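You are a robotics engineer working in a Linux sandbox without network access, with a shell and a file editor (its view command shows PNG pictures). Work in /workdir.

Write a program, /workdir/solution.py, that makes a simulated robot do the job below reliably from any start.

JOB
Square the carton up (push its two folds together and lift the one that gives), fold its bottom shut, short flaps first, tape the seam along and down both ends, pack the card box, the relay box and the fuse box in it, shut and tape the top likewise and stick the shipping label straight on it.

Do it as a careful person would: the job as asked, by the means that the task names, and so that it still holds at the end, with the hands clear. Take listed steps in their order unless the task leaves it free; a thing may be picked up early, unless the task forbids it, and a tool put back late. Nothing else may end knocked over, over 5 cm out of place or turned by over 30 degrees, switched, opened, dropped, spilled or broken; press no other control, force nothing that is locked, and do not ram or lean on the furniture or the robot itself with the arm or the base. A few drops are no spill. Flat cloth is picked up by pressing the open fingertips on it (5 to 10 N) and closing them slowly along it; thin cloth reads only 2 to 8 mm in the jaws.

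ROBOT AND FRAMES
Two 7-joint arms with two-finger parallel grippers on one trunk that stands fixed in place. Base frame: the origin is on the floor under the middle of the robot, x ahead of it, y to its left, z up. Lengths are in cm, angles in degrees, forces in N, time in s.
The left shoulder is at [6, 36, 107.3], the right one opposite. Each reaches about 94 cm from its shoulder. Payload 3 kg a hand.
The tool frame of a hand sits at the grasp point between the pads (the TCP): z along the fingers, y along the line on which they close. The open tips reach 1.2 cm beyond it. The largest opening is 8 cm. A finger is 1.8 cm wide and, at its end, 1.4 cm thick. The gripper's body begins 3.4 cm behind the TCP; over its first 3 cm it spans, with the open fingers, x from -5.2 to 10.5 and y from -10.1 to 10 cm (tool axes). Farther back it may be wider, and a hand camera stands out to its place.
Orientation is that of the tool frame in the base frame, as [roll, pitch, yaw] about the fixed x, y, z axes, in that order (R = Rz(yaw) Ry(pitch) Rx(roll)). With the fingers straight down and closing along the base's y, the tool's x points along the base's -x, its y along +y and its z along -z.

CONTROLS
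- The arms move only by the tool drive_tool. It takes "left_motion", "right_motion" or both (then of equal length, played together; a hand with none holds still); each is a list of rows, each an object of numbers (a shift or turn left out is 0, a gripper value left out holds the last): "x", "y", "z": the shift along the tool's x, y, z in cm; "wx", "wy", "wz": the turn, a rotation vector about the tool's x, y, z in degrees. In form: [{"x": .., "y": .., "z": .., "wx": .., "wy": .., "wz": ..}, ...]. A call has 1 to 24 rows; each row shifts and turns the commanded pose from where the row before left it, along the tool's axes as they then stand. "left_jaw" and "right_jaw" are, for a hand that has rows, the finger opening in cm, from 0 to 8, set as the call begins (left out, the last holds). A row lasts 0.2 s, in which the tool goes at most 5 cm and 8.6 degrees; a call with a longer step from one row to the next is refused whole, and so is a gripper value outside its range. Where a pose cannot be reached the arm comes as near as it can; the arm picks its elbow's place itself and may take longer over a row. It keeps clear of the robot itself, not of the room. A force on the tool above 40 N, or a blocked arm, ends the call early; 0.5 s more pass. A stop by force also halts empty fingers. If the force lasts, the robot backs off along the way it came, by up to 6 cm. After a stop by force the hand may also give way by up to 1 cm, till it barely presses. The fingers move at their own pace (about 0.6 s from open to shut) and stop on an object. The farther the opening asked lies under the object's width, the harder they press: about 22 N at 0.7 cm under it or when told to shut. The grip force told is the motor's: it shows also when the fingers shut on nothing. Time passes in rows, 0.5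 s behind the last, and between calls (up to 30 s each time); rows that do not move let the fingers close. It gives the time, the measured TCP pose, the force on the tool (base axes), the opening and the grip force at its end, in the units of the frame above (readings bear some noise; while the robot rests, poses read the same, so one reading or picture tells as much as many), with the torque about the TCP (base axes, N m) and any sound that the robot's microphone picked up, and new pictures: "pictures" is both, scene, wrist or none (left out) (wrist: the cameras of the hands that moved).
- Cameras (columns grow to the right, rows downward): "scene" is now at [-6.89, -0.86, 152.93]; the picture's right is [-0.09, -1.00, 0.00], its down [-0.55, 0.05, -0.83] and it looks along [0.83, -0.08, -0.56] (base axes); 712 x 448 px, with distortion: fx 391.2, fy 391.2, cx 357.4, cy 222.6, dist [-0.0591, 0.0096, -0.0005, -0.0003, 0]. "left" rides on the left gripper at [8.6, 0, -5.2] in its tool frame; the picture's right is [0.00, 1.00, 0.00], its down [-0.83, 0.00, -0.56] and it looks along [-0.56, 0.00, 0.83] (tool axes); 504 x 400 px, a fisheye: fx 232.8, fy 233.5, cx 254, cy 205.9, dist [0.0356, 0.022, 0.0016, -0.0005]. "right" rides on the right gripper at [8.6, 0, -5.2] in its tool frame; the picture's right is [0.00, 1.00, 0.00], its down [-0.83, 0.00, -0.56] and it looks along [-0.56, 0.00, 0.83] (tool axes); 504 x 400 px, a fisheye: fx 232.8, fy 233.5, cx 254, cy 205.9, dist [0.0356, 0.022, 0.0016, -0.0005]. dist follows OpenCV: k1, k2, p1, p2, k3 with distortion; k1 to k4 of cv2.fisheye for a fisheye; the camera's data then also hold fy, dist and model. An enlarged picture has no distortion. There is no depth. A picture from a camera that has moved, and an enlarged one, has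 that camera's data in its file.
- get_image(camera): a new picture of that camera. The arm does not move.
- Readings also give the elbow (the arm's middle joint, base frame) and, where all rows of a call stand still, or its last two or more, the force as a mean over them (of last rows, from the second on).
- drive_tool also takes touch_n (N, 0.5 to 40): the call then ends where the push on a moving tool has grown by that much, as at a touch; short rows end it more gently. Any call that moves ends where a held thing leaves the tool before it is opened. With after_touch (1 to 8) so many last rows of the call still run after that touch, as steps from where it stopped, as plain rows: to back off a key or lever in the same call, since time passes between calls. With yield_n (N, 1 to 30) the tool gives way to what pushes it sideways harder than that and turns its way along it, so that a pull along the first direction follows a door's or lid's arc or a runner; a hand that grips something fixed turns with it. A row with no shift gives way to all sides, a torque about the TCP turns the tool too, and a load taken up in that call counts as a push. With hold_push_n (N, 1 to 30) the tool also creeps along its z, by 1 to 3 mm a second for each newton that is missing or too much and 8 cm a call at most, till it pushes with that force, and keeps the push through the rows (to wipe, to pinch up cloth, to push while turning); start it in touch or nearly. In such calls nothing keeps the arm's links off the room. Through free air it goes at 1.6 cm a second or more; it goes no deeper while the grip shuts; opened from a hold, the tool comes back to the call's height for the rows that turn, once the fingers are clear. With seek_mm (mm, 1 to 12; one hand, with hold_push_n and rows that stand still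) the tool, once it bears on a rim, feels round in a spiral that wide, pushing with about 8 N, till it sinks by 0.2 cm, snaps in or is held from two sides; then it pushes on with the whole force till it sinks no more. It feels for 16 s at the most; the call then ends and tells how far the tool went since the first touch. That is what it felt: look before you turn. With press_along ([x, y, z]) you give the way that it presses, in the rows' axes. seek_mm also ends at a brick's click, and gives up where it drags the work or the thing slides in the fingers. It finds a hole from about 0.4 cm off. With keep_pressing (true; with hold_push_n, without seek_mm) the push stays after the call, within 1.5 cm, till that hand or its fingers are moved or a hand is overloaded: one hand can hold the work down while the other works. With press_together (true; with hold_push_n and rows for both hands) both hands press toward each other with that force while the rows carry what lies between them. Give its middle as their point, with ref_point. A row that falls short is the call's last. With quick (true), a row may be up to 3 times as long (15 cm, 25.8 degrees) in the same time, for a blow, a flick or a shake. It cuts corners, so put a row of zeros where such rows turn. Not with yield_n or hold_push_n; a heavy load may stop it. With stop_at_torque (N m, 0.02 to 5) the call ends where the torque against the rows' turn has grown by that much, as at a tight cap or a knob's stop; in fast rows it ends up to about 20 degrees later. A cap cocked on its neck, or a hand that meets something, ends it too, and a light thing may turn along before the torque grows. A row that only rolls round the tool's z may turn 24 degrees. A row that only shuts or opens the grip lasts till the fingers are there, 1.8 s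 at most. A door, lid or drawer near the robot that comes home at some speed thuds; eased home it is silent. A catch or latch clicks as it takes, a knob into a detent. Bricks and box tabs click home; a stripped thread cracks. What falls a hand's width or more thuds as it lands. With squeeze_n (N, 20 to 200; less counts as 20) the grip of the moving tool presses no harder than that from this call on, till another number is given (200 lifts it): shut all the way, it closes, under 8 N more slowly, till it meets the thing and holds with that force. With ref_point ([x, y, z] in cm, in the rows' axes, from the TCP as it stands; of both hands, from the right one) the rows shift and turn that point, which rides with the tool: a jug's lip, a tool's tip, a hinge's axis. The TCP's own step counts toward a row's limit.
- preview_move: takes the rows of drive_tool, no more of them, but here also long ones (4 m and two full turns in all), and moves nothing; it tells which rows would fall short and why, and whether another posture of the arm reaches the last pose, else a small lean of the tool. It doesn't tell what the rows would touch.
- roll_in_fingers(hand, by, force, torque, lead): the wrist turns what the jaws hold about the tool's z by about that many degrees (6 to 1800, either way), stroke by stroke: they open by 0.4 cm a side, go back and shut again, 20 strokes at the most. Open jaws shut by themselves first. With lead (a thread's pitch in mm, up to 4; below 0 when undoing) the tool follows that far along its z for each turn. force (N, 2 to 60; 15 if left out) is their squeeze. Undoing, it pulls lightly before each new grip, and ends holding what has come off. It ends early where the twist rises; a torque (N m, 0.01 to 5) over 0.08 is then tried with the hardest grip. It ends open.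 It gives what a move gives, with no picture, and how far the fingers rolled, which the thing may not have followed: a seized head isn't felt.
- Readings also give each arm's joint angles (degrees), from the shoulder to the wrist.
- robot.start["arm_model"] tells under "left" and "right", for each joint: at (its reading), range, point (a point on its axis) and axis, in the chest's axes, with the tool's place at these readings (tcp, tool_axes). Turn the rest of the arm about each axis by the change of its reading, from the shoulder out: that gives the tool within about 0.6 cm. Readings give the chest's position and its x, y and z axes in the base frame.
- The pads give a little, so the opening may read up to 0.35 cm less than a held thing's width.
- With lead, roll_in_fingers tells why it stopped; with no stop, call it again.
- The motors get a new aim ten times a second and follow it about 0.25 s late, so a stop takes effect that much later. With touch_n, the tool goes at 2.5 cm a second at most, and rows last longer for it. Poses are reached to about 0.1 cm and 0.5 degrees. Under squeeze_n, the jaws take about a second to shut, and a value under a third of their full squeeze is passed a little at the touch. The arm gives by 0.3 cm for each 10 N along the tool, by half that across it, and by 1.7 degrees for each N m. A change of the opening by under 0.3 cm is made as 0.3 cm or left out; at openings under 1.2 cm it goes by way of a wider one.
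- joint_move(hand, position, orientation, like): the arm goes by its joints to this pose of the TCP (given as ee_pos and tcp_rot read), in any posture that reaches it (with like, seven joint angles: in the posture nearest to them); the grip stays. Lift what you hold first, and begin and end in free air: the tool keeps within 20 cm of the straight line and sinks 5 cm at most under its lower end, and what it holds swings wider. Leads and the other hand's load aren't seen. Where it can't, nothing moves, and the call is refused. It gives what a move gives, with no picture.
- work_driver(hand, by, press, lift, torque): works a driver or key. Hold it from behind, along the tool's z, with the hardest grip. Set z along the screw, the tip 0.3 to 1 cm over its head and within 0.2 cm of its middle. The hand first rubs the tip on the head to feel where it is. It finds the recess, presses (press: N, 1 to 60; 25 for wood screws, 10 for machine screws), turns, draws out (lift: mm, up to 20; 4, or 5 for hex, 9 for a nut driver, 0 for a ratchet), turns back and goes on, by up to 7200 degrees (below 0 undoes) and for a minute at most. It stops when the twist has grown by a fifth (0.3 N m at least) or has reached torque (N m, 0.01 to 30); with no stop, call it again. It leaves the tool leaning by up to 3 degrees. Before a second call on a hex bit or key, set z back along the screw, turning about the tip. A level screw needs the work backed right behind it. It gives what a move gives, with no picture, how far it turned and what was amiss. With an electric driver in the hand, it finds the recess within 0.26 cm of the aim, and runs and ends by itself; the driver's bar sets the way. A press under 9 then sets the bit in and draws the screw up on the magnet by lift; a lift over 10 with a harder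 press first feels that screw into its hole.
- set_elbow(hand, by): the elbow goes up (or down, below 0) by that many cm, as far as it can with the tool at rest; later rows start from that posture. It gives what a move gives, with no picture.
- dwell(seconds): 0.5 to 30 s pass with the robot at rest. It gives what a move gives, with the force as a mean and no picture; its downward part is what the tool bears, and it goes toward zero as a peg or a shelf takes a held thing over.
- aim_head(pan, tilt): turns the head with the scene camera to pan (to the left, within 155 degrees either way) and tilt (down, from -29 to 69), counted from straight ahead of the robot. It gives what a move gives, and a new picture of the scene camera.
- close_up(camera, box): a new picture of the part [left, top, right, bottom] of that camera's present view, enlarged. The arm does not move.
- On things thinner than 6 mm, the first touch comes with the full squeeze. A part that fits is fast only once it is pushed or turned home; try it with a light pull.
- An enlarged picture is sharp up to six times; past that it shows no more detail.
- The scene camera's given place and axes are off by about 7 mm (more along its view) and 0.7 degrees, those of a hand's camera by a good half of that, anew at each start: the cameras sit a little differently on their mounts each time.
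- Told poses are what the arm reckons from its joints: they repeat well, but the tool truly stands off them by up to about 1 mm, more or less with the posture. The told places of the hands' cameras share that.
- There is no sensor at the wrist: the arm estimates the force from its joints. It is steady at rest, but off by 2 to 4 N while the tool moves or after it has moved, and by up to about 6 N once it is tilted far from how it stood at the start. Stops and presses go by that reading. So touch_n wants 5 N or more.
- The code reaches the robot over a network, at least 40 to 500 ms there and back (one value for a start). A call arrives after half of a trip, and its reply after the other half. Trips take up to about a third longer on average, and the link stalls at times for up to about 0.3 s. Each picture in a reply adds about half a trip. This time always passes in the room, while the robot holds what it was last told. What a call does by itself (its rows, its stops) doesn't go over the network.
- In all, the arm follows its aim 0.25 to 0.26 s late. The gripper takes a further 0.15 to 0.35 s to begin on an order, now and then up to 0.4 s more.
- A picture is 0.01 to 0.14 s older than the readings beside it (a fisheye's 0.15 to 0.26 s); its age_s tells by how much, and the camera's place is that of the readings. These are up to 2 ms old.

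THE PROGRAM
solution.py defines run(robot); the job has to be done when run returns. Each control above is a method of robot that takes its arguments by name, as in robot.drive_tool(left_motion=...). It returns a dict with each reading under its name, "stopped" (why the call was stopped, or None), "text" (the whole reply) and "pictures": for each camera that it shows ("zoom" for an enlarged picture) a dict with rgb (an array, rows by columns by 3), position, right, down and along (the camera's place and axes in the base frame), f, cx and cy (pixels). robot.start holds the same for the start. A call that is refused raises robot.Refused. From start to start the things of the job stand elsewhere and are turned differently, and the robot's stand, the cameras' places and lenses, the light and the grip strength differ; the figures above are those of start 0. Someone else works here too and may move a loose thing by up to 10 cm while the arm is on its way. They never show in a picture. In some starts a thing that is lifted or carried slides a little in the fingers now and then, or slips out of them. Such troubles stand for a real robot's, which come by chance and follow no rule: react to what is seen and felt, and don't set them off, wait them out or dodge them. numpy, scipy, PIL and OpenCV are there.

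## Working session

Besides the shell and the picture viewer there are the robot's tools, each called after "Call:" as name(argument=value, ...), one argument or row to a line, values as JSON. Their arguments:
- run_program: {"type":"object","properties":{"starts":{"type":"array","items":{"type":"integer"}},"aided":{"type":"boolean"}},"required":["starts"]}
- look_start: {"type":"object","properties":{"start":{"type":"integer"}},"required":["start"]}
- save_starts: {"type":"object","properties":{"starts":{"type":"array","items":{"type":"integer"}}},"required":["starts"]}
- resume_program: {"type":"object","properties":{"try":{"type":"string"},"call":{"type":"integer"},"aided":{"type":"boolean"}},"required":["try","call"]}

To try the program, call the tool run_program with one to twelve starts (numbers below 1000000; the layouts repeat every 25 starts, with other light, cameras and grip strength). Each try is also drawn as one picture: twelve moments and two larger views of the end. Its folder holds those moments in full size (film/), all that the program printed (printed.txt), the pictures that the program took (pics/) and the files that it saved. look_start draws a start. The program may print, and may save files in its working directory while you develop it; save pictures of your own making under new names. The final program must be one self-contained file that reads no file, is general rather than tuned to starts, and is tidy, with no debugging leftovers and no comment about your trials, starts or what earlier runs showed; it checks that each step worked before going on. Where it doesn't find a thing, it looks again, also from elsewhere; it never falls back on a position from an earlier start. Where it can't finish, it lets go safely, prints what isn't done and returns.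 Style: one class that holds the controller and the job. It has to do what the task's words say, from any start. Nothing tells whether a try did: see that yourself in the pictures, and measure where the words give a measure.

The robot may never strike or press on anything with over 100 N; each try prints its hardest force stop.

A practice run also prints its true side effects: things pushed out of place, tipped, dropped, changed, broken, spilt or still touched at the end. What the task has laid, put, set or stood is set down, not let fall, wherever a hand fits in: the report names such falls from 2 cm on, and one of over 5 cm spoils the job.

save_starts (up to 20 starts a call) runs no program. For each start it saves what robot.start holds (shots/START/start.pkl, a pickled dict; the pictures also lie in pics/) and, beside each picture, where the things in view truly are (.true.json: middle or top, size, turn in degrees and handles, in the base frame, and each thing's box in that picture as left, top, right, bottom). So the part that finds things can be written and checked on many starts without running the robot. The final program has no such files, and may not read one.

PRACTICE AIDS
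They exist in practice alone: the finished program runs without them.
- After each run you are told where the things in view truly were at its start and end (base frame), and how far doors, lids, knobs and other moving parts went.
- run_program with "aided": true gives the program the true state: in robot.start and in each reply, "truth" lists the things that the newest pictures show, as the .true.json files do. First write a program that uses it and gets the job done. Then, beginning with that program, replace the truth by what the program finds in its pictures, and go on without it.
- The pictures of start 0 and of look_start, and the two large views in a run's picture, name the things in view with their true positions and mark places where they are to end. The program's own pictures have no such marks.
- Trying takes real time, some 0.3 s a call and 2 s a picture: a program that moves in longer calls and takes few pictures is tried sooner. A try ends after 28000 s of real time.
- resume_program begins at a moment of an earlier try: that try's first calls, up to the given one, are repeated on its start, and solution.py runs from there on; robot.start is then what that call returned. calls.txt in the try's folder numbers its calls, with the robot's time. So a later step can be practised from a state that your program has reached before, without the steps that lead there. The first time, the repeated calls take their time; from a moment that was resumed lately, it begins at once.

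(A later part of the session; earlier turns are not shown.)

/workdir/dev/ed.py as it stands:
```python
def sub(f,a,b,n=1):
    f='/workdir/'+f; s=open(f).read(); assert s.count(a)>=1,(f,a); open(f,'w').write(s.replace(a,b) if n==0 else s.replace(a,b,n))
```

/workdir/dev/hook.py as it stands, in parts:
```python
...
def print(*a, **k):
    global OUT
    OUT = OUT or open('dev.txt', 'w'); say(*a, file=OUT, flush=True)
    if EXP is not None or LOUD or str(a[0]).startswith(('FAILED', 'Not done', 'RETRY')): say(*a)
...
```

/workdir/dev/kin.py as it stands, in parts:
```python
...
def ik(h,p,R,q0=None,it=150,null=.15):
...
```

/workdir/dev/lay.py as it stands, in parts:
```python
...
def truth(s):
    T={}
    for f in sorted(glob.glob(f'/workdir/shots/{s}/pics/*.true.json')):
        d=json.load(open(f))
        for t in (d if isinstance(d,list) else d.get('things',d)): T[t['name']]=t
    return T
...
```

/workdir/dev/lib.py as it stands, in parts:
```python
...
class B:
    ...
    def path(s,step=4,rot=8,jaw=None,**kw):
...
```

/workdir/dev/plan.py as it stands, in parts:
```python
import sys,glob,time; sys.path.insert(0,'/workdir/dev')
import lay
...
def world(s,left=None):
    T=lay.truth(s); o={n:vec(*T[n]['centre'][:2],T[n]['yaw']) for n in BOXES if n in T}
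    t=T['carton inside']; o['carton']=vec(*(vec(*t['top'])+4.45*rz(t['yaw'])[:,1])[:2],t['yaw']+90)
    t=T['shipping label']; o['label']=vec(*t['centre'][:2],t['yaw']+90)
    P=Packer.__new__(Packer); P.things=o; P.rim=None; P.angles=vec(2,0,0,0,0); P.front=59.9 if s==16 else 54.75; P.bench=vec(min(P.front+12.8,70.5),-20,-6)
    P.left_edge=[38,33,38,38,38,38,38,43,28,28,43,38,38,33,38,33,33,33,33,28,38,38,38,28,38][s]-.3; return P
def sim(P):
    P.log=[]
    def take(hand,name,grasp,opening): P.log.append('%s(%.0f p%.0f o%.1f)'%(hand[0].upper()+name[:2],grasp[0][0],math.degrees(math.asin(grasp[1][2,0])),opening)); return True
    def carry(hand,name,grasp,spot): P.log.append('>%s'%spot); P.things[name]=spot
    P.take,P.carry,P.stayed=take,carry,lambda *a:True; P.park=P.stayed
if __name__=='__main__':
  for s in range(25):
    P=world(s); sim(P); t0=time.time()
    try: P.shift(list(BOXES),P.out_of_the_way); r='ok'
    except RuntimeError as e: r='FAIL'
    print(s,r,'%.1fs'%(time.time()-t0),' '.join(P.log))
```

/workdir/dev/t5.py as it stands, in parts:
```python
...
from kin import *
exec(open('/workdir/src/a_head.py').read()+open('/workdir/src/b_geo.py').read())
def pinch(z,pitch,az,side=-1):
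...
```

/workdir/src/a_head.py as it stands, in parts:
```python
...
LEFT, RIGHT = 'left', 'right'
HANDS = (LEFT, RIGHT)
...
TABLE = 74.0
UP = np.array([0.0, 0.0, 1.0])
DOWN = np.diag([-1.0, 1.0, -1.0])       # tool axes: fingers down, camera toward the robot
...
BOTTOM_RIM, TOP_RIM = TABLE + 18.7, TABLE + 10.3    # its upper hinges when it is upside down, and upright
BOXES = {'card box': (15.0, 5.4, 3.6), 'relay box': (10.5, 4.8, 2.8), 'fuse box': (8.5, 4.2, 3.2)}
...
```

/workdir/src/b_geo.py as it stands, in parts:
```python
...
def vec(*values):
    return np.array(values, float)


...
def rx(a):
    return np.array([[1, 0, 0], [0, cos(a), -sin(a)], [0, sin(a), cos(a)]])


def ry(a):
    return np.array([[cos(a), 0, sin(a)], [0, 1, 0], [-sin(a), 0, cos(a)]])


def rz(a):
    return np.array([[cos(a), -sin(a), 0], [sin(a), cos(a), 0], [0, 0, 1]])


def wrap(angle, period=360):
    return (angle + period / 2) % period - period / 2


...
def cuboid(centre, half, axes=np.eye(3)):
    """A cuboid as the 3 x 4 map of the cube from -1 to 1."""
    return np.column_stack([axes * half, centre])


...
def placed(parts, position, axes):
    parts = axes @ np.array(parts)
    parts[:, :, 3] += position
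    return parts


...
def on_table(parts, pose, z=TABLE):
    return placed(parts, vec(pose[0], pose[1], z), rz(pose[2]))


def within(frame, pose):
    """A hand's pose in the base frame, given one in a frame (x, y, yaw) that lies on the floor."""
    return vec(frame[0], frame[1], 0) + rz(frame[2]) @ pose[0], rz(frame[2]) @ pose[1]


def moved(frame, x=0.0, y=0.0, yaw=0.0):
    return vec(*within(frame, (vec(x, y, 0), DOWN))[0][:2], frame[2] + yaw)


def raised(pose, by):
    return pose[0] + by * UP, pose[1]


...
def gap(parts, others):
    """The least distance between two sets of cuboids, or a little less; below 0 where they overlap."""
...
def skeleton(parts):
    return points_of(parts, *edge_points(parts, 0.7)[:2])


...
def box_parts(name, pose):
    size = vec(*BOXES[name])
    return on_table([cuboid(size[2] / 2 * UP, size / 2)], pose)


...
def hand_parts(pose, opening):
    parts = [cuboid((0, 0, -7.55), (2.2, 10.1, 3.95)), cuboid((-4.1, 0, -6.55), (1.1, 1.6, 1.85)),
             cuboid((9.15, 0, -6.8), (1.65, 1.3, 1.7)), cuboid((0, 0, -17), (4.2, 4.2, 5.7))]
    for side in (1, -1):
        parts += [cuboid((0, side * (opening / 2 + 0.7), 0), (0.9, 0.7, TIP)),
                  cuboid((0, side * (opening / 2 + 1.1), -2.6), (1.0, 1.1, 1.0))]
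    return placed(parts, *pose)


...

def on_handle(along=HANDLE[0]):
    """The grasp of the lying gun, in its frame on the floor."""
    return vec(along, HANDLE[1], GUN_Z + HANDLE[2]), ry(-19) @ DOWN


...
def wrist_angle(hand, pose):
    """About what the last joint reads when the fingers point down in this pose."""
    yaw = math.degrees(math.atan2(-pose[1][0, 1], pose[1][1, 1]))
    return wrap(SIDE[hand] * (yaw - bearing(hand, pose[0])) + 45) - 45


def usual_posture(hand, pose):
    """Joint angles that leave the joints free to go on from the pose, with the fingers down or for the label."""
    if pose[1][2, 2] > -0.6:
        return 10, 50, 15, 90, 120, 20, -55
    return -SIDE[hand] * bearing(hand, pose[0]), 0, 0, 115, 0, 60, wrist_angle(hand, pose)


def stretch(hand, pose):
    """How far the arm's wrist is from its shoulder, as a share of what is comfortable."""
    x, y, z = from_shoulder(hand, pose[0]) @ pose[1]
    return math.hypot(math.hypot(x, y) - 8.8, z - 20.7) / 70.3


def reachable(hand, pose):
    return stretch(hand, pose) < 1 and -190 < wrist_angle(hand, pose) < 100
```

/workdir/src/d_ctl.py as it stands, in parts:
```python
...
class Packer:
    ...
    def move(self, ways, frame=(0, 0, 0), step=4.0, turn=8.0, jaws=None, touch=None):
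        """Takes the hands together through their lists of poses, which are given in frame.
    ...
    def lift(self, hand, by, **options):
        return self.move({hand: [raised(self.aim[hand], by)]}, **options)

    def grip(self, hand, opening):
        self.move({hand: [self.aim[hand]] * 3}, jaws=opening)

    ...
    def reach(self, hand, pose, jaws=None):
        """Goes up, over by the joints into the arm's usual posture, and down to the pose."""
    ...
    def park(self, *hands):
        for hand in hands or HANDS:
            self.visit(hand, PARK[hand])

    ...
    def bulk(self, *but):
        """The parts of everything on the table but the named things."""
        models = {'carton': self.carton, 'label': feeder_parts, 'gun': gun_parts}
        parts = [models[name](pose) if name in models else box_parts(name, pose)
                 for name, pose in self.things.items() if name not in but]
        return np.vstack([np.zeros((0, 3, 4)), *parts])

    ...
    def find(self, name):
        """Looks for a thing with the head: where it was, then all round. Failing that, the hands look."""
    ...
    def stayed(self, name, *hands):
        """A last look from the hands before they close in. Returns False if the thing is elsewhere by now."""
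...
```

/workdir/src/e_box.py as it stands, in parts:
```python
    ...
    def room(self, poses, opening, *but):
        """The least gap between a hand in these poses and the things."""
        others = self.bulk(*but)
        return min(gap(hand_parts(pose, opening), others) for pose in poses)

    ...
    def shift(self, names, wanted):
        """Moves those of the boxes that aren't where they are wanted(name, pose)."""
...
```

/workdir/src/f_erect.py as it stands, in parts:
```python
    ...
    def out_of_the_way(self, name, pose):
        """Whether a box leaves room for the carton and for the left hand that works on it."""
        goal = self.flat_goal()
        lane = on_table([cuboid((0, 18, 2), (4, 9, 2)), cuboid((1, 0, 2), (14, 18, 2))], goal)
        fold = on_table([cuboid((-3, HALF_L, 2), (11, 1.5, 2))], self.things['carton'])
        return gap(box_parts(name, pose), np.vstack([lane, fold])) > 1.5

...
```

```bash
cd /workdir && cat > /tmp/e.py <<'E'
import sys; sys.path.insert(0,'/workdir/dev')
from ed import sub
sub('src/b_geo.py',"cuboid((9.15, 0, -6.8), (1.65, 1.3, 1.7)), cuboid((0, 0, -17), (4.2, 4.2, 5.7))]",
 "cuboid((9.15, 0, -6.8), (1.65, 1.3, 1.7)), cuboid((0, 0, -17), (4.2, 4.2, 5.7)),\n             cuboid((0, 6.5, -14.3), (2, 2.3, 2.7))]")
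sub('src/f_erect.py',"cuboid((0, 18, 2), (4, 9, 2))","cuboid((0, 22, 2), (3.5, 13, 2))")
s=open('/workdir/dev/plan.py').read()
s=s[:s.index("if __name__")].replace("P.bench=vec(min(P.front+12.8,70.5),-20,-6)","f=np.clip(P.front-54.7,0,1.5); P.bench=vec(67.5+f,-20,-6-2.7*f)")+'''if __name__=='__main__':
  for s in map(int,sys.argv[1:]) if sys.argv[1:] else range(25):
    P=world(s); sim(P); t0=time.time()
    try:
        P.shift(list(BOXES),P.out_of_the_way); P.log.append('||')
        P.things['carton'],P.rim,P.angles=P.bench,TOP_RIM,vec(90,-45,0,-45,0)
        for n in BOXES:
            if n in P.things: P.shift([n],P.packing_grasp); del P.things[n]
        r='ok'
    except RuntimeError as e: r='FAIL'
    print(s,r,'%.1fs'%(time.time()-t0),' '.join(P.log))
'''
open('/workdir/dev/plan.py','w').write(s)
E
python3 /tmp/e.py; python3 dev/plan.py 2>&1 | cut -c1-260; python3 - <<'E'
import sys; sys.path.insert(0,'/workdir/dev')
import lay
print([(s,n) for s in range(25) for n in ('card box','relay box','fuse box') if n not in lay.truth(s)])
E
```

```text
0 ok 2.4s Lre(-2 p0 o8.0) >[  74.   21. -180.] Lfu(1 p16 o8.0) >[79. 30. 90.] || Lca(0 p0 o7.4) >[ 62.  17. -45.] Lre(0 p0 o8.0) >[  68.   15. -180.] Lfu(0 p0 o8.0) >[67. 20. 45.]
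1 ok 2.5s Lca(0 p0 o8.0) >[  68.   25. -180.] Lfu(0 p0 o8.0) >[71. 12. 90.] || Lca(0 p0 o8.0) >[  62.   22. -180.] Lre(0 p0 o5.7) >[  65.   21. -135.] Lfu(0 p0 o8.0) >[71. 12. 45.]
2 ok 2.5s Lca(-2 p0 o6.3) >[62. 27.  0.] Lre(0 p0 o8.0) >[77. 29.  0.] || Lca(0 p0 o8.0) >[62. 24. 45.] Lre(1 p0 o8.0) >[62. 24. 45.] Lfu(0 p0 o8.0) >[  68.   17. -135.]
3 ok 1.7s Lca(0 p0 o7.4) >[ 71.  23. -45.] Lre(0 p0 o8.0) >[74.  9.  0.] Lfu(0 p0 o8.0) >[58. 27. 90.] || Lca(0 p0 o8.0) >[  67.   20. -135.] Lfu(0 p0 o8.0) >[59. 26. 45.]
4 ok 2.1s Lca(0 p0 o8.0) >[ 61.  29. -90.] Lre(0 p0 o6.8) >[ 71.  12. -90.] Lfu(0 p0 o5.1) >[ 70.  26. -90.] || Lca(0 p0 o8.0) >[ 58.  15. -90.] Lre(0 p0 o8.0) >[  71.   12. -135.] Lfu(0 p0 o8.0) >[  65.   21. -135.]
5 FAIL 2.6s Lca(0 p0 o8.0) >[67. 24.  0.] Lre(0 p0 o8.0) >[74. 12.  0.] || Lca(0 p0 o8.0) >[64. 23. 45.] Lre(0 p0 o8.0) >[71. 12.  0.]
6 ok 2.7s Lca(0 p0 o8.0) >[77. 14.  0.] Lre(0 p0 o8.0) >[  67.   24. -180.] Lfu(0 p0 o8.0) >[  62.   32. -180.] || Lca(0 p0 o8.0) >[71. 12.  0.] Lre(-2 p0 o8.0) >[  65.   21. -135.] Lfu(0 p0 o8.0) >[  59.   24. -180.]
7 ok 1.9s Lca(0 p0 o8.0) >[62. 28. 45.] || Lca(0 p0 o8.0) >[62. 20. 45.] Lre(-1 p0 o8.0) >[71. 13.  0.] Lfu(0 p0 o8.0) >[67. 19. 45.]
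8 ok 2.1s Lca(0 p0 o8.0) >[  67.   25. -180.] Lre(0 p0 o8.0) >[82. 22.  0.] || Lca(0 p0 o8.0) >[  62.   22. -180.] Lre(1 p16 o6.8) >[70. 14.  0.] Lfu(0 p-16 o8.0) >[ 70.   8. 135.]
9 FAIL 0.6s Lfu(0 p0 o8.0) >[ 71.  10. -90.]
10 ok 2.5s Lca(0 p0 o8.0) >[58. 29. 90.] Lre(-4 p16 o5.7) >[67. 28. 90.] || Lca(0 p0 o8.0) >[62. 16.  0.] Lre(0 p0 o8.0) >[62. 23. 45.] Lfu(-2 p0 o8.0) >[70. 14.  0.]
11 ok 1.9s Lca(0 p0 o7.4) >[70. 30.  0.] Lre(0 p0 o5.7) >[74.  9.  0.] Lfu(0 p0 o8.0) >[ 71.  20. -90.] || Lca(0 p0 o8.0) >[ 58.  15. -90.] Lfu(0 p0 o8.0) >[  68.   17. -135.]
12 ok 2.3s Lca(0 p0 o8.0) >[62. 26.  0.] Lre(0 p0 o5.7) >[74. 14.  0.] || Lca(0 p0 o8.0) >[62. 24. 45.] Lre(0 p0 o8.0) >[70. 14.  0.] Lfu(0 p0 o8.0) >[68. 15.  0.]
13 ok 2.3s Lca(0 p0 o7.4) >[ 79.  12. -45.] Lre(0 p0 o8.0) >[59. 25. 45.] Lfu(0 p0 o6.2) >[ 70.  22. -45.] || Lca(0 p0 o8.0) >[ 70.   9. -45.] Lfu(0 p0 o8.0) >[65. 19.  0.]
14 ok 2.5s Lca(0 p0 o8.0) >[  64.   29. -135.] Lre(0 p0 o8.0) >[ 79.  24. -45.] Lfu(0 p0 o6.2) >[  77.   35. -180.] || Lca(0 p0 o8.0) >[  62.   24. -135.] Lre(0 p0 o8.0) >[68. 15.  0.] Lfu(0 p0 o8.0) >[  64.   23. -135.]
15 ok 2.4s Lca(0 p0 o8.0) >[ 65.  30. 180.] Lre(0 p0 o8.0) >[ 71.  10. -90.] Lfu(0 p0 o6.2) >[ 74.  21. 180.] || Lca(0 p0 o8.0) >[ 62.  24. 225.] Lre(0 p0 o8.0) >[  71.   10. -135.] Lfu(0 p0 o8.0) >[ 68.  16. 180.]
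16 ok 2.7s Lca(0 p0 o8.0) >[69. 28.  0.] Lfu(0 p0 o8.0) >[76. 13. 90.] || Lca(0 p0 o8.0) >[ 63.  10. -90.] Lre(0 p-16 o8.0) >[ 67.  16. 180.] Lfu(0 p0 o8.0) >[70. 13. 45.]
17 ok 1.5s Lca(-2 p0 o8.0) >[65. 25.  0.] Lre(0 p0 o8.0) >[74.  7.  0.] || Lca(0 p0 o8.0) >[62. 22.  0.] Lfu(0 p0 o8.0) >[70. 13.  0.]
18 ok 2.7s Lca(0 p16 o8.0) >[70. 25.  0.] Lre(0 p0 o8.0) >[83. 24. 90.] || Lca(0 p0 o8.0) >[64. 21.  0.] Lre(0 p0 o8.0) >[68. 18. 45.] Lfu(0 p0 o8.0) >[71. 13. 45.]
19 ok 2.3s Lca(0 p0 o7.4) >[65. 25.  0.] Lre(0 p0 o8.0) >[80. 25.  0.] || Lca(0 p0 o8.0) >[62. 22.  0.] Lre(0 p0 o8.0) >[64. 20.  0.] Lfu(0 p0 o8.0) >[  71.   14. -135.]
20 FAIL 1.9s Lca(0 p0 o8.0) >[70. 27.  0.] Lfu(-1 p16 o5.1) >[83. 30. 90.] || Lca(0 p0 o8.0) >[64. 23. 45.]
21 ok 2.6s Lca(0 p0 o8.0) >[64. 26.  0.] Lre(0 p0 o8.0) >[65. 35.  0.] || Lca(0 p0 o8.0) >[64. 23. 45.] Lre(0 p0 o8.0) >[59. 24.  0.] Lfu(-3 p16 o8.0) >[  67.   20. -135.]
22 ok 2.1s Lca(-4 p0 o8.0) >[80. 23. 90.] Lre(0 p0 o8.0) >[71. 14. 90.] || Lca(0 p0 o8.0) >[62. 11. 90.] Lre(0 p0 o8.0) >[70. 14. 45.] Lfu(0 p0 o8.0) >[ 65.  21. 225.]
23 ok 1.1s Lca(0 p16 o8.0) >[65. 25.  0.] Lre(0 p0 o8.0) >[74.  7.  0.] || Lca(0 p0 o8.0) >[62. 22.  0.] Lfu(0 p0 o8.0) >[  70.   16. -135.]
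24 ok 2.3s Lca(0 p0 o7.4) >[62. 24.  0.] Lfu(0 p0 o8.0) >[71.  9. 90.] || Lca(0 p0 o8.0) >[62. 21.  0.] Lre(0 p0 o8.0) >[  65.   21. -135.] Lfu(2 p0 o8.0) >[70.  9. 45.]
[]
```

```bash
cd /workdir && cat > dev/t7.py <<'E'
from plan import *
P=world(5); sim(P); name='fuse box'; pose=P.things[name]; print(P.things)
P.things={k:P.things[k] for k in (name,'label')}
table=np.array([cuboid((80,0,64),(60,60,10))]); res=[]
for shift,off,yaw,pitch,roll in itertools.product((-3.3,-2,0),(0,1.4),(-30,-15,0,15,30),(16,25,35,45,55,62),(0,10,20,28)):
    g=vec(shift,off,TABLE+2.6), rz(yaw)@rx(-roll)@DOWN@ry(pitch); t=within(pose,g)
    if stretch(LEFT,t)>1.005: continue
    back=[(t[0]+z*UP,t[1]) for z in (0,3,6)]; back2=[(t[0]-z*t[1][:,2],t[1]) for z in (0,3,6)]
    r=P.room(back,8,name); r2=P.room(back2,8,name); tb=skeleton(hand_parts(t,8))[:,2].min()-TABLE
    res.append((min(max(r,r2),tb),shift,off,yaw,pitch,roll,r,r2,tb,stretch(LEFT,t)))
np.set_printoptions(precision=2)
for r in sorted(res,reverse=True)[:25]: print(np.array(r))
print('no roll'); 
for r in sorted([r for r in res if r[5]==0],reverse=True)[:6]: print(np.array(r))
E
cd dev && python3 t7.py
```

```text
{'card box': array([ 67.,  21., -10.]), 'relay box': array([70., 12.,  1.]), 'fuse box': array([92., 18., -4.]), 'carton': array([ 72., -14., -17.]), 'label': array([89.,  6., -8.])}
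no roll
```

```bash
cd /workdir/dev && sed -i 's/rz(yaw)@rx(-roll)@DOWN@ry(pitch)/rz(yaw)@rx(-roll)@rz(180)@DOWN@ry(pitch)/' t7.py && python3 t7.py
```

```text
{'card box': array([ 67.,  21., -10.]), 'relay box': array([70., 12.,  1.]), 'fuse box': array([92., 18., -4.]), 'carton': array([ 72., -14., -17.]), 'label': array([89.,  6., -8.])}
[  1.12  -2.     1.4  -30.    45.     0.     1.45   1.45   1.12   0.98]
[  1.12  -3.3    1.4  -30.    45.     0.     1.87   1.87   1.12   0.97]
[  1.1   -3.3    1.4  -30.    35.     0.     1.32   1.32   1.1    0.98]
[  1.08  -2.     1.4  -30.    35.     0.     1.08   1.08   1.1    1.  ]
[  1.04  -2.     1.4  -30.    55.     0.     1.85   1.85   1.04   0.98]
[  1.04  -3.3    1.4  -30.    55.     0.     2.08   2.08   1.04   0.96]
[  0.78  -2.     0.   -30.    55.     0.     0.78   0.78   1.04   0.98]
[  0.73  -3.3    1.4  -15.    55.     0.     0.73   0.73   1.04   0.97]
[  0.72  -3.3    0.   -30.    35.     0.     0.72   0.72   1.1    0.98]
[  0.69  -3.3    0.   -30.    45.     0.     0.69   0.69   1.12   0.97]
[  0.69  -3.3    0.   -30.    55.     0.     0.69   0.69   1.04   0.97]
[  0.66  -3.3    1.4  -30.    25.     0.     0.66   0.66   1.13   1.  ]
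[  0.58  -2.     0.   -30.    45.     0.     0.58   0.58   1.12   0.99]
[  0.51  -2.     1.4  -15.    55.     0.     0.51   0.51   1.04   0.98]
[  0.45  -3.3    0.   -15.    55.     0.     0.45   0.45   1.04   0.97]
[  0.32  -2.     1.4  -15.    55.    10.     0.73   0.73   0.32   0.98]
[  0.32  -2.     1.4  -30.    55.    10.     2.26   2.26   0.32   0.98]
[  0.32  -2.     0.   -30.    55.    10.     0.86   0.86   0.32   0.99]
[  0.32  -3.3    1.4  -15.    55.    10.     0.99   0.99   0.32   0.96]
[  0.32  -3.3    1.4  -30.    55.    10.     2.16   2.16   0.32   0.97]
[  0.32  -3.3    0.   -30.    55.    10.     0.77   0.77   0.32   0.97]
[  0.28  -3.3    1.4  -15.    25.    10.     0.56   0.56   0.28   1.  ]
[  0.26  -2.     1.4  -15.    45.    10.     0.41   0.41   0.26   0.98]
[  0.26  -2.     1.4  -30.    45.    10.     1.94   1.94   0.26   0.99]
[  0.26  -2.     0.   -30.    45.    10.     0.82   0.82   0.26   0.99]
no roll
[  1.12  -2.     1.4  -30.    45.     0.     1.45   1.45   1.12   0.98]
[  1.12  -3.3    1.4  -30.    45.     0.     1.87   1.87   1.12   0.97]
[  1.1   -3.3    1.4  -30.    35.     0.     1.32   1.32   1.1    0.98]
[  1.08  -2.     1.4  -30.    35.     0.     1.08   1.08   1.1    1.  ]
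[  1.04  -2.     1.4  -30.    55.     0.     1.85   1.85   1.04   0.98]
[  1.04  -3.3    1.4  -30.    55.     0.     2.08   2.08   1.04   0.96]
```

```bash
cd /workdir/dev && cat >> plan.py <<'E'
def plot(P,tag='',k=5):
    m=np.full((46*k,62*k,3),255,np.uint8); px=lambda p:np.int32(np.stack([(45-p[...,1])*k,(98-p[...,0])*k],-1))
    cv2.polylines(m,[px(np.array([[100,P.left_edge],[P.front,P.left_edge],[P.front,-50]]))],0,(150,150,150))
    cube=np.array([(*c,1) for c in itertools.product((-1,1),repeat=3)]).T
    for n,col in (('carton',(30,90,160)),('label',(0,160,0)),('card box',(0,0,0)),('relay box',(200,100,0)),('fuse box',(0,190,220))):
        if n in P.things:
            for part in P.bulk(*[o for o in P.things if o!=n]): cv2.polylines(m,[cv2.convexHull(px((part@cube).T))],1,col,1)
    cv2.putText(m,tag,(2,12),0,.45,(0,0,0),1); m[-1]=0; m[:,-1]=0; return m
E
cat > t7.py <<'E'
from plan import *
ims=[]
for s in (9,20,5,17,24):
    P=world(s); sim(P); a=plot(P,str(s))
    try:
        P.shift(list(BOXES),P.out_of_the_way)
        P.things['carton'],P.rim,P.angles=P.bench,TOP_RIM,vec(90,-45,0,-45,0); b=plot(P,'staged')
        for n in BOXES:
            if n in P.things: P.shift([n],P.packing_grasp); b=plot(P,'before '+n); del P.things[n]
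    except RuntimeError as e: b=plot(P,'FAIL')
    ims.append(np.vstack([a,b]))
cv2.imwrite('/workdir/pics/s.png',np.hstack(ims))
E
python3 t7.py
```

```text
(no output)
```

View /workdir/pics/s.png

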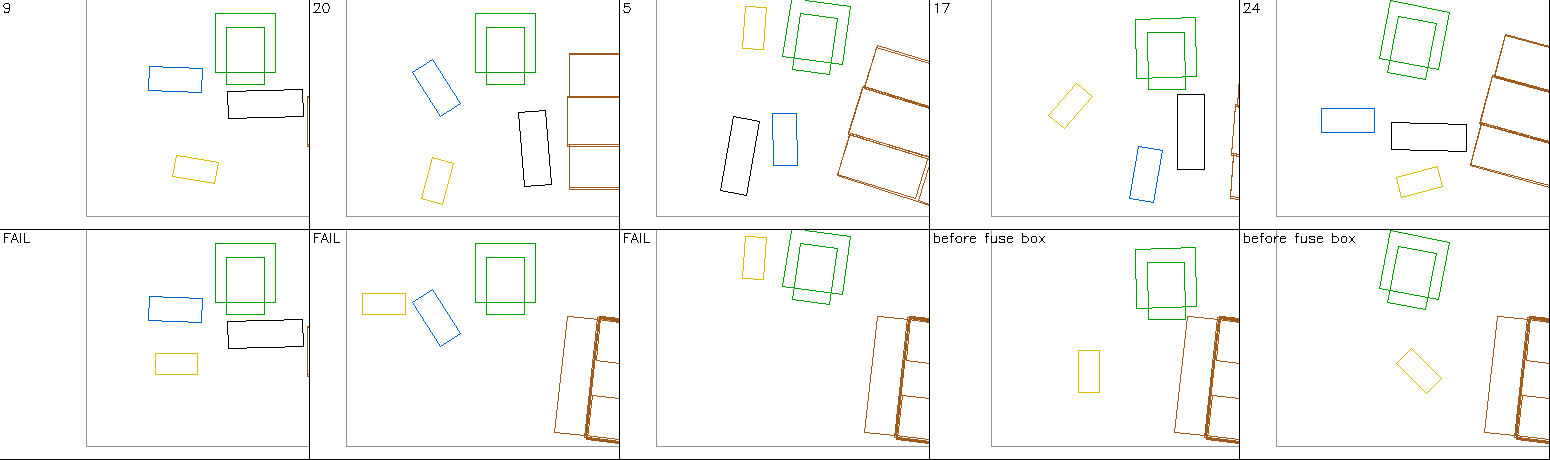

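```bash
cd /workdir && cat > src/e_box.py <<'E'

    # ------------------------------------------------------------ handling the boxes

    def room(self, poses, opening, *but):
        """The least gap between a hand in these poses and the things."""
        others = self.bulk(*but)
        return min(gap(hand_parts(pose, opening), others) for pose in poses)

    def free_opening(self, hand, name, pose, grasp, room):
        """The widest opening with which the hand has room for this grasp of the box at pose, or None."""
        target, width = within(pose, grasp), BOXES[name][1]
        if reachable(hand, target) and reachable(hand, raised(target, 11)):
            for opening in (8, width + 2, width + 0.9):
                if (self.room([raised(target, z) for z in (0, 3, 6)], opening, name) >= room
                        and gap(hand_parts(target, opening), box_parts(name, pose)) > 0.3):
                    return opening
        return None

    def free_spots(self, name, wanted):
        """Wanted places for a box that leave room for the fingers, from the handiest on."""
        now, others, size = self.things[name], self.bulk(name), vec(*BOXES[name])
        spots = [vec(x, y, now[2] + wrap(yaw - now[2], 180)) for x in np.arange(self.front + 3, 90, 1.5)
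                 for y in np.arange(self.left_edge - 3, -12, -1.5) for yaw in (0, 45, 90, 135)]
        for spot in sorted(spots, key=lambda s: np.hypot(*(s - now)[:2]) + abs(s[2] - now[2]) / 30 + max(s[0] - 70, 0)):
            x, y, _ = abs(rz(spot[2])) @ size / 2
            if spot[0] - x > self.front - 1 and spot[1] + y < self.left_edge:
                free = gap(on_table([cuboid(UP, size / 2 + (0, 1.5, 0))], spot), others) > 1.2
                if free and all(wanted(name, spot + (error, error, 0)) for error in (-0.5, 0.5)):
                    yield spot

    def route(self, name, grasp, spot, heights):
        """The poses that take a box to the spot at the lowest of the heights at which it gets by, or None."""
        now, others = self.things[name], self.bulk(name)
        stations = np.linspace(now, spot, int(np.hypot(*(spot - now)[:2]) / 2 + abs(spot[2] - now[2]) / 15) + 2)
        for height in heights:
            way = [raised(within(station, grasp), height) for station in stations]
            boxes = [placed(box_parts(name, station), height * UP, np.eye(3)) for station in stations[1:]]
            if min(gap(box, others) for box in boxes) > 0.7 and self.room(way[1:], BOXES[name][1], name) > 0.4:
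                return way
        return None

    def plan_shift(self, names, wanted, lifted=True):
        """The easiest way to carry, or else drag, one of the boxes to a spot where it is wanted, or None."""
        spots = {name: list(itertools.islice(self.free_spots(name, wanted), 150 if lifted else 25)) for name in names}
        for room, hand, name in itertools.product((0.8, 0.2), HANDS, names):
            now = self.things[name]
            for grasp in box_grasps(name, lifted):
                opening = self.free_opening(hand, name, now, grasp, room)
                for spot in spots[name] if opening else ():
                    twist = wrist_angle(hand, within(spot, grasp)) - wrist_angle(hand, within(now, grasp))
                    if abs(twist) < 150 and self.free_opening(hand, name, spot, grasp, 0.6):
                        heights = (1.5, 4.6, 9, 20) if lifted else (0.3,)
                        if self.route(name, grasp, spot, heights):
                            return hand, name, grasp, opening, spot, heights
        return None

    def plan_unblocking(self, name):
        """A move that frees a box which can't be lifted where it lies: of a neighbour, or a drag of the box itself."""
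        def apart(other, pose):
            return gap(box_parts(other, pose), box_parts(name, self.things[name])) > 5

        def handy(_, pose):
            return any(self.free_opening(LEFT, name, pose, grasp, 1) for grasp in list(box_grasps(name, True))[:2])

        near = [other for other in BOXES if other != name and other in self.things and not apart(other, self.things[other])]
        return (self.plan_shift(near, lambda other, pose: apart(other, pose) and self.out_of_the_way(other, pose))
                or self.plan_shift([name], handy, lifted=False))

    def take(self, hand, name, grasp, opening):
        """Closes the hand on a box. Returns False, with the hand clear, if the box has been moved."""
        self.reach(hand, raised(within(self.things[name], grasp), 11), opening)
        if not self.stayed(name, hand):
            return False
        target, width = within(self.things[name], grasp), BOXES[name][1]
        self.move({hand: [raised(target, 5.5)]}, step=2.5)
        if self.move({hand: [target]}, step=1, touch=8):
            self.grip(hand, width - 1)
            if -0.5 < self.opening(hand) - width < 0.5 + 6 * abs(grasp[1][0, 1]):
                return True
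            self.grip(hand, opening)
        self.lift(hand, 11)
        self.find(name)
        return False

    def carry(self, hand, name, grasp, spot, heights):
        """Takes the held box to the spot and sets it down."""
        way = self.route(name, grasp, spot, heights) or [self.aim[hand]]
        self.move({hand: way + [raised(within(spot, grasp), heights[0])]}, step=2.5)
        self.move({hand: [raised(within(spot, grasp), -0.1)]}, step=0.8, touch=8)
        self.things[name] = spot
        self.grip(hand, min(self.opening(hand) + 1.1, 8))
        self.lift(hand, 11, step=2.5)

    def shift(self, names, wanted):
        """Moves those of the boxes that aren't where they are wanted(name, pose)."""
        for _ in range(3 * len(names) + 3):
            astray = [name for name in names if not wanted(name, self.things[name])]
            if not astray:
                return
            plan = self.plan_shift(astray, wanted) or next(filter(None, map(self.plan_unblocking, astray)), None)
            if not plan:
                raise RuntimeError(f'there is no way to move the {astray[0]}')
            hand, name, grasp, opening, spot, heights = plan
            self.park(RIGHT if hand == LEFT else LEFT)
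            if self.take(hand, name, grasp, opening):
                self.carry(hand, name, grasp, spot, heights)
                self.stayed(name, hand)
        raise RuntimeError('a box does not stay where it is needed')
E
cat > /tmp/e.py <<'E'
import sys; sys.path.insert(0,'/workdir/dev')
from ed import sub
sub('src/b_geo.py','def on_handle(','''def box_grasps(name, firm):
    """Grasps of a box in its own frame, from the plainest on. Those that aren't firm may be askew or at its very end."""
    length, _, height = BOXES[name]
    options = itertools.product((0, 1, -1, 2, -2, 3, -3), (0, 16, -16, 30, -30, 42), (0, 180), (0, 30, -30))
    for shift, pitch, flip, skew in sorted(options, key=lambda o: abs(o[0]) + abs(o[1]) / 12 + abs(o[3])):
        along = shift * (length / 2 - 1.5) / 3
        if not firm or (abs(along) < 4.5 and not skew):
            yield vec(along, 0, TABLE + height - 0.7), rz(flip + skew) @ DOWN @ ry(pitch)


def on_handle(''')
sub('dev/plan.py',"def carry(hand,name,grasp,spot): P.log.append('>%s'%spot)","def carry(hand,name,grasp,spot,hs): P.log.append(('>%s' if len(hs)>1 else 'DRAG%s')%spot)")
E
python3 /tmp/e.py; python3 dev/plan.py 9 20 5 2>&1 | cut -c1-330
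```

```text
9 ok 3.3s Lfu(0 p0 o8.0) >[ 71.  10. -90.] Rca(-6 p0 o8.0) DRAG[71. -7. 45.] Lca(0 p0 o8.0) >[70. 25.  0.] || Lca(0 p0 o8.0) >[64. 20.  0.] Lre(-4 p-30 o8.0) >[ 62.  10. -90.] Lfu(0 p0 o8.0) >[  70.   10. -135.]
20 ok 4.1s Lca(0 p0 o8.0) >[70. 27.  0.] Lfu(-1 p16 o5.1) >[83. 30. 90.] || Lca(0 p0 o8.0) >[64. 23. 45.] Lfu(0 p0 o8.0) >[71. 30. 90.] Lre(0 p0 o8.0) DRAG[  71.   18. -135.] Lre(0 p0 o8.0) >[  68.   17. -135.] Lfu(0 p0 o8.0) >[64. 23. 45.]
5 FAIL 3.2s Lca(0 p0 o8.0) >[67. 24.  0.] Lre(0 p0 o8.0) >[74. 12.  0.] || Lca(0 p0 o8.0) >[64. 23. 45.] Lre(0 p0 o8.0) >[71. 12.  0.]
```

```bash
cd /workdir/dev && cat > t7.py <<'E'
from plan import *
P=world(5); sim(P); name='fuse box'; pose=P.things[name]
P.things={k:P.things[k] for k in (name,'label')}
np.set_printoptions(precision=2)
for g in box_grasps(name,False):
    t=within(pose,g)
    if reachable(LEFT,t) and reachable(LEFT,raised(t,11)):
        r=P.room([raised(t,z) for z in (0,3,6)],8,name)
        if r>0: print(g[0],round(math.degrees(math.asin(g[1][2,0]))),round(wrist_angle(LEFT,t)),round(r,2),gap(hand_parts(t,8),box_parts(name,pose)),P.free_opening(LEFT,name,pose,g,.2))
g=vec(-2.75,0,76.5),rz(150)@DOWN@ry(42); t=within(pose,g); print(wrist_angle(LEFT,t),stretch(LEFT,t),stretch(LEFT,raised(t,11)))
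E
python3 t7.py
```

```text
[-2.75  0.   76.5 ] -30 -22 0.04 0.6743901811395685 None
-202.04824457872814 0.9797575780846955 0.946032262464862
```

```bash
cd /workdir && sed -i 's/(0, 180), (0, 30, -30))/(0, 180), (0, 35, -35))/' src/b_geo.py && cd dev && python3 t7.py && python3 plan.py 2>&1 | cut -c1-250
```

```text
-202.04824457872814 0.9797575780846955 0.946032262464862
0 ok 2.9s Lre(-2 p0 o8.0) >[  74.   21. -180.] Lfu(1 p16 o8.0) >[79. 30. 90.] || Lca(0 p0 o7.4) >[ 62.  17. -45.] Lre(0 p0 o8.0) >[  68.   15. -180.] Lfu(0 p0 o8.0) >[67. 20. 45.]
1 ok 3.1s Lca(0 p0 o8.0) >[  68.   25. -180.] Lfu(0 p0 o8.0) >[71. 12. 90.] || Lca(0 p0 o8.0) >[  62.   22. -180.] Lre(0 p0 o5.7) >[  65.   21. -135.] Lfu(0 p0 o8.0) >[71. 12. 45.]
2 ok 3.0s Lca(-2 p0 o6.3) >[62. 27.  0.] Lre(0 p0 o8.0) >[77. 29.  0.] || Lca(0 p0 o8.0) >[62. 24. 45.] Lre(1 p0 o8.0) >[62. 24. 45.] Lfu(0 p0 o8.0) >[  68.   17. -135.]
3 ok 2.2s Lca(0 p0 o7.4) >[ 71.  23. -45.] Lre(0 p0 o8.0) >[74.  9.  0.] Lfu(0 p0 o8.0) >[58. 27. 90.] || Lca(0 p0 o8.0) >[  67.   20. -135.] Lfu(0 p0 o8.0) >[59. 26. 45.]
4 ok 2.5s Lca(0 p0 o8.0) >[ 61.  29. -90.] Lre(0 p0 o6.8) >[ 71.  12. -90.] Lfu(0 p0 o5.1) >[ 70.  26. -90.] || Lca(0 p0 o8.0) >[ 58.  15. -90.] Lre(0 p0 o8.0) >[  71.   12. -135.] Lfu(0 p0 o8.0) >[  65.   21. -135.]
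5 FAIL 3.1s Lca(0 p0 o8.0) >[67. 24.  0.] Lre(0 p0 o8.0) >[74. 12.  0.] || Lca(0 p0 o8.0) >[64. 23. 45.] Lre(0 p0 o8.0) >[71. 12.  0.]
6 ok 3.2s Lca(0 p0 o8.0) >[77. 14.  0.] Lre(0 p0 o8.0) >[  67.   24. -180.] Lfu(0 p0 o8.0) >[  62.   32. -180.] || Lca(0 p0 o8.0) >[71. 12.  0.] Lre(-2 p0 o8.0) >[  65.   21. -135.] Lfu(0 p0 o8.0) >[  59.   24. -180.]
7 ok 2.4s Lca(0 p0 o8.0) >[62. 28. 45.] || Lca(0 p0 o8.0) >[62. 20. 45.] Lre(-1 p0 o8.0) >[71. 13.  0.] Lfu(0 p0 o8.0) >[67. 19. 45.]
8 ok 2.6s Lca(0 p0 o8.0) >[  67.   25. -180.] Lre(0 p0 o8.0) >[82. 22.  0.] || Lca(0 p0 o8.0) >[  62.   22. -180.] Lre(1 p16 o6.8) >[70. 14.  0.] Lfu(0 p-16 o8.0) >[ 70.   8. 135.]
9 ok 3.6s Lfu(0 p0 o8.0) >[ 71.  10. -90.] Rca(-6 p0 o8.0) DRAG[71. -7. 45.] Lca(0 p0 o8.0) >[70. 25.  0.] || Lca(0 p0 o8.0) >[64. 20.  0.] Lre(-4 p-30 o8.0) >[ 62.  10. -90.] Lfu(0 p0 o8.0) >[  70.   10. -135.]
10 ok 3.1s Lca(0 p0 o8.0) >[58. 29. 90.] Lre(-4 p16 o5.7) >[67. 28. 90.] || Lca(0 p0 o8.0) >[62. 16.  0.] Lre(0 p0 o8.0) >[62. 23. 45.] Lfu(-2 p0 o8.0) >[70. 14.  0.]
11 ok 2.5s Lca(0 p0 o7.4) >[70. 30.  0.] Lre(0 p0 o5.7) >[74.  9.  0.] Lfu(0 p0 o8.0) >[ 71.  20. -90.] || Lca(0 p0 o8.0) >[ 58.  15. -90.] Lfu(0 p0 o8.0) >[  68.   17. -135.]
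12 ok 2.8s Lca(0 p0 o8.0) >[62. 26.  0.] Lre(0 p0 o5.7) >[74. 14.  0.] || Lca(0 p0 o8.0) >[62. 24. 45.] Lre(0 p0 o8.0) >[70. 14.  0.] Lfu(0 p0 o8.0) >[68. 15.  0.]
13 ok 2.9s Lca(0 p0 o7.4) >[ 79.  12. -45.] Lre(0 p0 o8.0) >[59. 25. 45.] Lfu(0 p0 o6.2) >[ 70.  22. -45.] || Lca(0 p0 o8.0) >[ 70.   9. -45.] Lfu(0 p0 o8.0) >[65. 19.  0.]
14 ok 3.0s Lca(0 p0 o8.0) >[  64.   29. -135.] Lre(0 p0 o8.0) >[ 79.  24. -45.] Lfu(0 p0 o6.2) >[  77.   35. -180.] || Lca(0 p0 o8.0) >[  62.   24. -135.] Lre(0 p0 o8.0) >[68. 15.  0.] Lfu(0 p0 o8.0) >[  64.   23. -135.]
15 ok 2.9s Lca(0 p0 o8.0) >[ 65.  30. 180.] Lre(0 p0 o8.0) >[ 71.  10. -90.] Lfu(0 p0 o6.2) >[ 74.  21. 180.] || Lca(0 p0 o8.0) >[ 62.  24. 225.] Lre(0 p0 o8.0) >[  71.   10. -135.] Lfu(0 p0 o8.0) >[ 68.  16. 180.]
16 ok 3.4s Lca(0 p0 o8.0) >[69. 28.  0.] Lfu(0 p0 o8.0) >[76. 13. 90.] || Lca(0 p0 o8.0) >[ 63.  10. -90.] Lre(0 p-16 o8.0) >[ 67.  16. 180.] Lfu(0 p0 o8.0) >[70. 13. 45.]
17 ok 1.9s Lca(-2 p0 o8.0) >[65. 25.  0.] Lre(0 p0 o8.0) >[74.  7.  0.] || Lca(0 p0 o8.0) >[62. 22.  0.] Lfu(0 p0 o8.0) >[70. 13.  0.]
18 ok 3.1s Lca(0 p16 o8.0) >[70. 25.  0.] Lre(0 p0 o8.0) >[83. 24. 90.] || Lca(0 p0 o8.0) >[64. 21.  0.] Lre(0 p0 o8.0) >[68. 18. 45.] Lfu(0 p0 o8.0) >[71. 13. 45.]
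19 ok 2.8s Lca(0 p0 o7.4) >[65. 25.  0.] Lre(0 p0 o8.0) >[80. 25.  0.] || Lca(0 p0 o8.0) >[62. 22.  0.] Lre(0 p0 o8.0) >[64. 20.  0.] Lfu(0 p0 o8.0) >[  71.   14. -135.]
20 ok 4.6s Lca(0 p0 o8.0) >[70. 27.  0.] Lfu(-1 p16 o5.1) >[83. 30. 90.] || Lca(0 p0 o8.0) >[64. 23. 45.] Lfu(0 p0 o8.0) >[71. 30. 90.] Lre(0 p0 o8.0) DRAG[  71.   18. -135.] Lre(0 p0 o8.0) >[  68.   17. -135.] Lfu(0 p0 o8.0) >[64. 23. 45.]
21 ok 3.2s Lca(0 p0 o8.0) >[64. 26.  0.] Lre(0 p0 o8.0) >[65. 35.  0.] || Lca(0 p0 o8.0) >[64. 23. 45.] Lre(0 p0 o8.0) >[59. 24.  0.] Lfu(-3 p16 o8.0) >[  67.   20. -135.]
22 ok 2.4s Lca(-4 p0 o8.0) >[80. 23. 90.] Lre(0 p0 o8.0) >[71. 14. 90.] || Lca(0 p0 o8.0) >[62. 11. 90.] Lre(0 p0 o8.0) >[70. 14. 45.] Lfu(0 p0 o8.0) >[ 65.  21. 225.]
23 ok 1.5s Lca(0 p16 o8.0) >[65. 25.  0.] Lre(0 p0 o8.0) >[74.  7.  0.] || Lca(0 p0 o8.0) >[62. 22.  0.] Lfu(0 p0 o8.0) >[  70.   16. -135.]
24 ok 3.0s Lca(0 p0 o7.4) >[62. 24.  0.] Lfu(0 p0 o8.0) >[71.  9. 90.] || Lca(0 p0 o8.0) >[62. 21.  0.] Lre(0 p0 o8.0) >[  65.   21. -135.] Lfu(2 p0 o8.0) >[70.  9. 45.]
```

```bash
cd /workdir && sed -i 's/(0, 180), (0, 35, -35))/(0, 180), (0, 30, -30))/; s/and -190 < wrist_angle(hand, pose) < 100/and -204 < wrist_angle(hand, pose) < 100/' src/b_geo.py && cd dev && python3 t7.py && python3 plan.py 5 && cat > /tmp/k.py <<'E'
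import sys; sys.path.insert(0,'/workdir/dev')
import kin
from plan import *
for yaw,p in ((146,30),(146,42),(150,0),(160,0)):
  for z in (76.5,87,100):
    P=vec(89.7 if p else 75,18.3,z),rz(yaw)@DOWN@ry(p)
    q,e,a,_=kin.ik('left',*P,usual_posture(LEFT,P),null=.1); print(yaw,p,z,round(wrist_angle(LEFT,P)),q.round(),round(e,1))
E
python3 /tmp/k.py
```

```text
[-1.83  0.   76.5 ] 42 -202 0.32 0.6282080781454629 8
[-2.75  0.   76.5 ] 30 -202 0.04 0.6743901811395685 None
[-2.75  0.   76.5 ] -30 -22 0.04 0.6743901811395685 None
[-2.75  0.   76.5 ] 42 -202 0.74 0.6282080777404659 8
-202.04824457872814 0.9797575780846955 0.946032262464862
5 ok 3.5s Lca(0 p0 o8.0) >[67. 24.  0.] Lre(0 p0 o8.0) >[74. 12.  0.] || Lca(0 p0 o8.0) >[64. 23. 45.] Lre(0 p0 o8.0) >[71. 12.  0.] Lfu(-2 p42 o8.0) DRAG[71. 18.  0.] Lfu(0 p0 o8.0) >[68. 15.  0.]
146 30 76.5 -202 [ -12.   86.   46.   49.  -48.   32. -193.] 0.0
146 30 87 -202 [ -18.   75.   53.   59.  -52.   38. -187.] 0.0
146 30 100 -202 [ -20.   66.   59.   59.  -49.   49. -187.] 0.0
146 42 76.5 -202 [ -17.   89.   50.   55.  -55.   17. -191.] 0.0
146 42 87 -202 [ -24.   78.   55.   66.  -60.   23. -183.] 0.0
146 42 100 -202 [ -28.   69.   64.   70.  -58.   33. -182.] 0.0
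150 0 76.5 -196 [ -12.   60.   34.   82.  -39.   50. -176.] 0.0
150 0 87 -196 [ -15.   50.   39.   85.  -35.   57. -177.] 0.0
150 0 100 -196 [ -16.   40.   42.   81.  -27.   69. -181.] 0.0
160 0 76.5 -186 [  -6.   57.   25.   83.  -29.   47. -170.] 0.0
160 0 87 -186 [  -8.   46.   28.   86.  -25.   54. -172.] 0.0
160 0 100 -186 [  -7.   36.   28.   81.  -18.   67. -176.] 0.0
```

```bash
cd /workdir && grep -v "flap " runs/077_start1/dev.txt | sed -n '/== 8/,/== 9/p' | cut -c1-150; sed -n '/^26[5-9] /,/^30[0-9] /p' runs/077_start1/log.txt | sed -e 's/  */ /g; s/M\[[^]]*\]//; s/q\[.*//' | cut -c1-120; head -5 runs/077_start1/calls.txt
```

```text
== 8 open its top: call 264 t 461 real 16 bw=89 fb=90 lb=90 bb=90 rb=90 lw=91 rw=91 bt=-45 ft=-45 lt=-0 rt=0
   fit card box l [ 65.   23.6 179.8] 0.88 err [-0.2 -0.  -0.2]
   fit card box l [ 62.3  22.  179.6] 0.82 err [-0.3  0.  -0.4]
   fit card box r [ 62.6  21.9 179.6] 0.92 err [-0.  -0.1 -0.4]
   fit relay box l [ 79.3  14.9 113.5] 1.00 err [ 0.1 -0.1  0.5]
   fit relay box l [69.9 14.6 45.1] 1.00 err [-0.2 -0.1  0.1]
   fit relay box r [70.1 14.6 45.2] 1.00 err [-0.  -0.1  0.2]
   fit fuse box l [ 78.4  26.6 179.8] 1.00 err [-0.3 -0.  -0.2]
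   fit fuse box s [ 76.9  25.5 198.6] 0.24 err [-7.8 -1.5 19.6]
   search [85.  26.8  0. ] 0.81
   fit fuse box s [84.9 26.9 -1.2] 1.00 err [ 0.2 -0.1 -0.2]
   fit fuse box l [84.4 27.  -1.6] 1.00 err [-0.3 -0.  -0.6]
   fit fuse box l [68.4 16.1 -0.2] 1.00 err [-0.3  0.  -0.2]
   fit fuse box r [68.6 16.  -0.1] 1.00 err [-0.1 -0.1 -0.1]
   fit carton s [ 67.3 -20.2  -7.6  88.9 -44.3   1.5 -44.    0. ] 0.93 err [-0.2 -0.1  0.4]
== 9 pack the boxes: call 372 t 690 real 187 bw=89 fb=90 lb=90 bb=90 rb=90 lw=91 rw=91 bt=-45 ft=-45 lt=-0 rt=0
265 j reach:600<take:834<shift:871 l [ 65.3 23.6 101.5] F[-1. 2. 2.]  w4.00 
266 d reach:609<take:834<shift:871 l [65.3 23.6 87.9] F[ 1. -1. 1.]  w8.00 
269 d take:838<shift:871<pack:1158 l [65. 23.5 82.4] F[-0. -1. 4.]  w8.00 
270 d take:839<shift:871<pack:1158 l [65. 23.5 76.9] F[-1. 1. 1.]  w8.00 
271 d grip:584<take:840<shift:871 l [65. 23.6 76.9] F[-1. 2. 1.]  w5.31 
272 d carry:857<shift:872<pack:1158 l [62.4 22.1 78.4] F[-0. -1. -0.]  w5.31 
273 d carry:858<shift:872<pack:1158 l [62.4 22. 76.9] F[ 0. -1. 3.]  w5.31 
274 d grip:584<carry:860<shift:872 l [62.4 22. 77. ] F[ 0. -2. 2.]  w6.33 
275 d lift:581<carry:861<shift:872 l [62.4 22.1 87.8] F[ 0. -0. -0.]  w6.33 
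278 d reach:598<visit:614<park:618 l [ 62.4 22.1 101.6] F[ 1. -1. -1.]  w6.33 
279 j reach:600<visit:614<park:618 l [ 42. 52. 110.] F[ 0. -1. 0.]  w6.33 
280 j reach:600<take:834<pack:1160 r [ 61.6 21.4 101.6] F[-0. 0. -0.]  w4.00 
281 d reach:609<take:834<pack:1160 r [62.4 22.1 88. ] F[ 0. -1. 1.]  w8.00 
284 d take:838<pack:1160<pack_boxes:1176 r [62.6 21.9 82.5] F[-1. 1. 1.]  w8.00 
285 d take:839<pack:1160<pack_boxes:1176 r [62.6 21.8 77. ] F[-0. 1. 1.]  w8.00 
286 d grip:584<take:840<pack:1160 r [62.6 21.8 77. ] F[-2. -0. 1.]  w5.31 
287 d lift:581<pack:1163<pack_boxes:1176 r [ 62.6 21.8 100.9] F[-0. -1. -3.]  w5.31 
288 d pack:1164<pack_boxes:1176 r [ 64.5 -19.8 102.4] F[-2. 0. -1.]  w5.31 
289 d pack:1165<pack_boxes:1176 r [ 64.5 -20. 79.9] F[-2. 0. -0.]  w5.31 
290 d pack:1166<pack_boxes:1176 r [ 64.5 -19.9 78.6] F[-2. 0. -0.]  w5.31 
291 d grip:584<pack:1167<pack_boxes:1176 r [ 64.5 -19.9 78.6] F[-2. -0. 1.]  w6.42 
292 d pack:1169<pack_boxes:1176 r [ 64.5 -19.9 83.4] F[-0. 1. -2.]  w6.42 
293 d pack_boxes:1177 r [ 67.5 -20.3 77.4] F[1. 1. 5.]  w0.00 
294 d grip:584<pack_boxes:1178 r [ 67.5 -20.2 77.4] F[-0. -1. 1.]  w8.00 
295 d pack_boxes:1179 r [ 66.7 -20.2 77.4] F[-2. 0. 1.]  w8.00 
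296 d lift:581<pack_boxes:1180 r [ 66.7 -20.2 101.3] F[-1. 0. 0.]  w8.00 
297 j reach:600<visit:614<park:618 r [ 42. -60. 110.] F[1. 0. 0.]  w8.00 
298 j reach:600<take:834<shift:871 l [ 78.2 15.2 101.5] F[-3. -1. 0.]  w6.33 
299 d reach:609<take:834<shift:871 l [79.1 14.8 87.2] F[0. 1. 1.]  w8.00 
302 d take:838<shift:871<pack:1158 l [79.3 14.9 81.6] F[-1. -1. 2.]  w8.00 
1 1.6 s joint_move
2 4.4 s joint_move
3 5.6 s aim_head
4 8.2 s joint_move
5 9.3 s dwell
```

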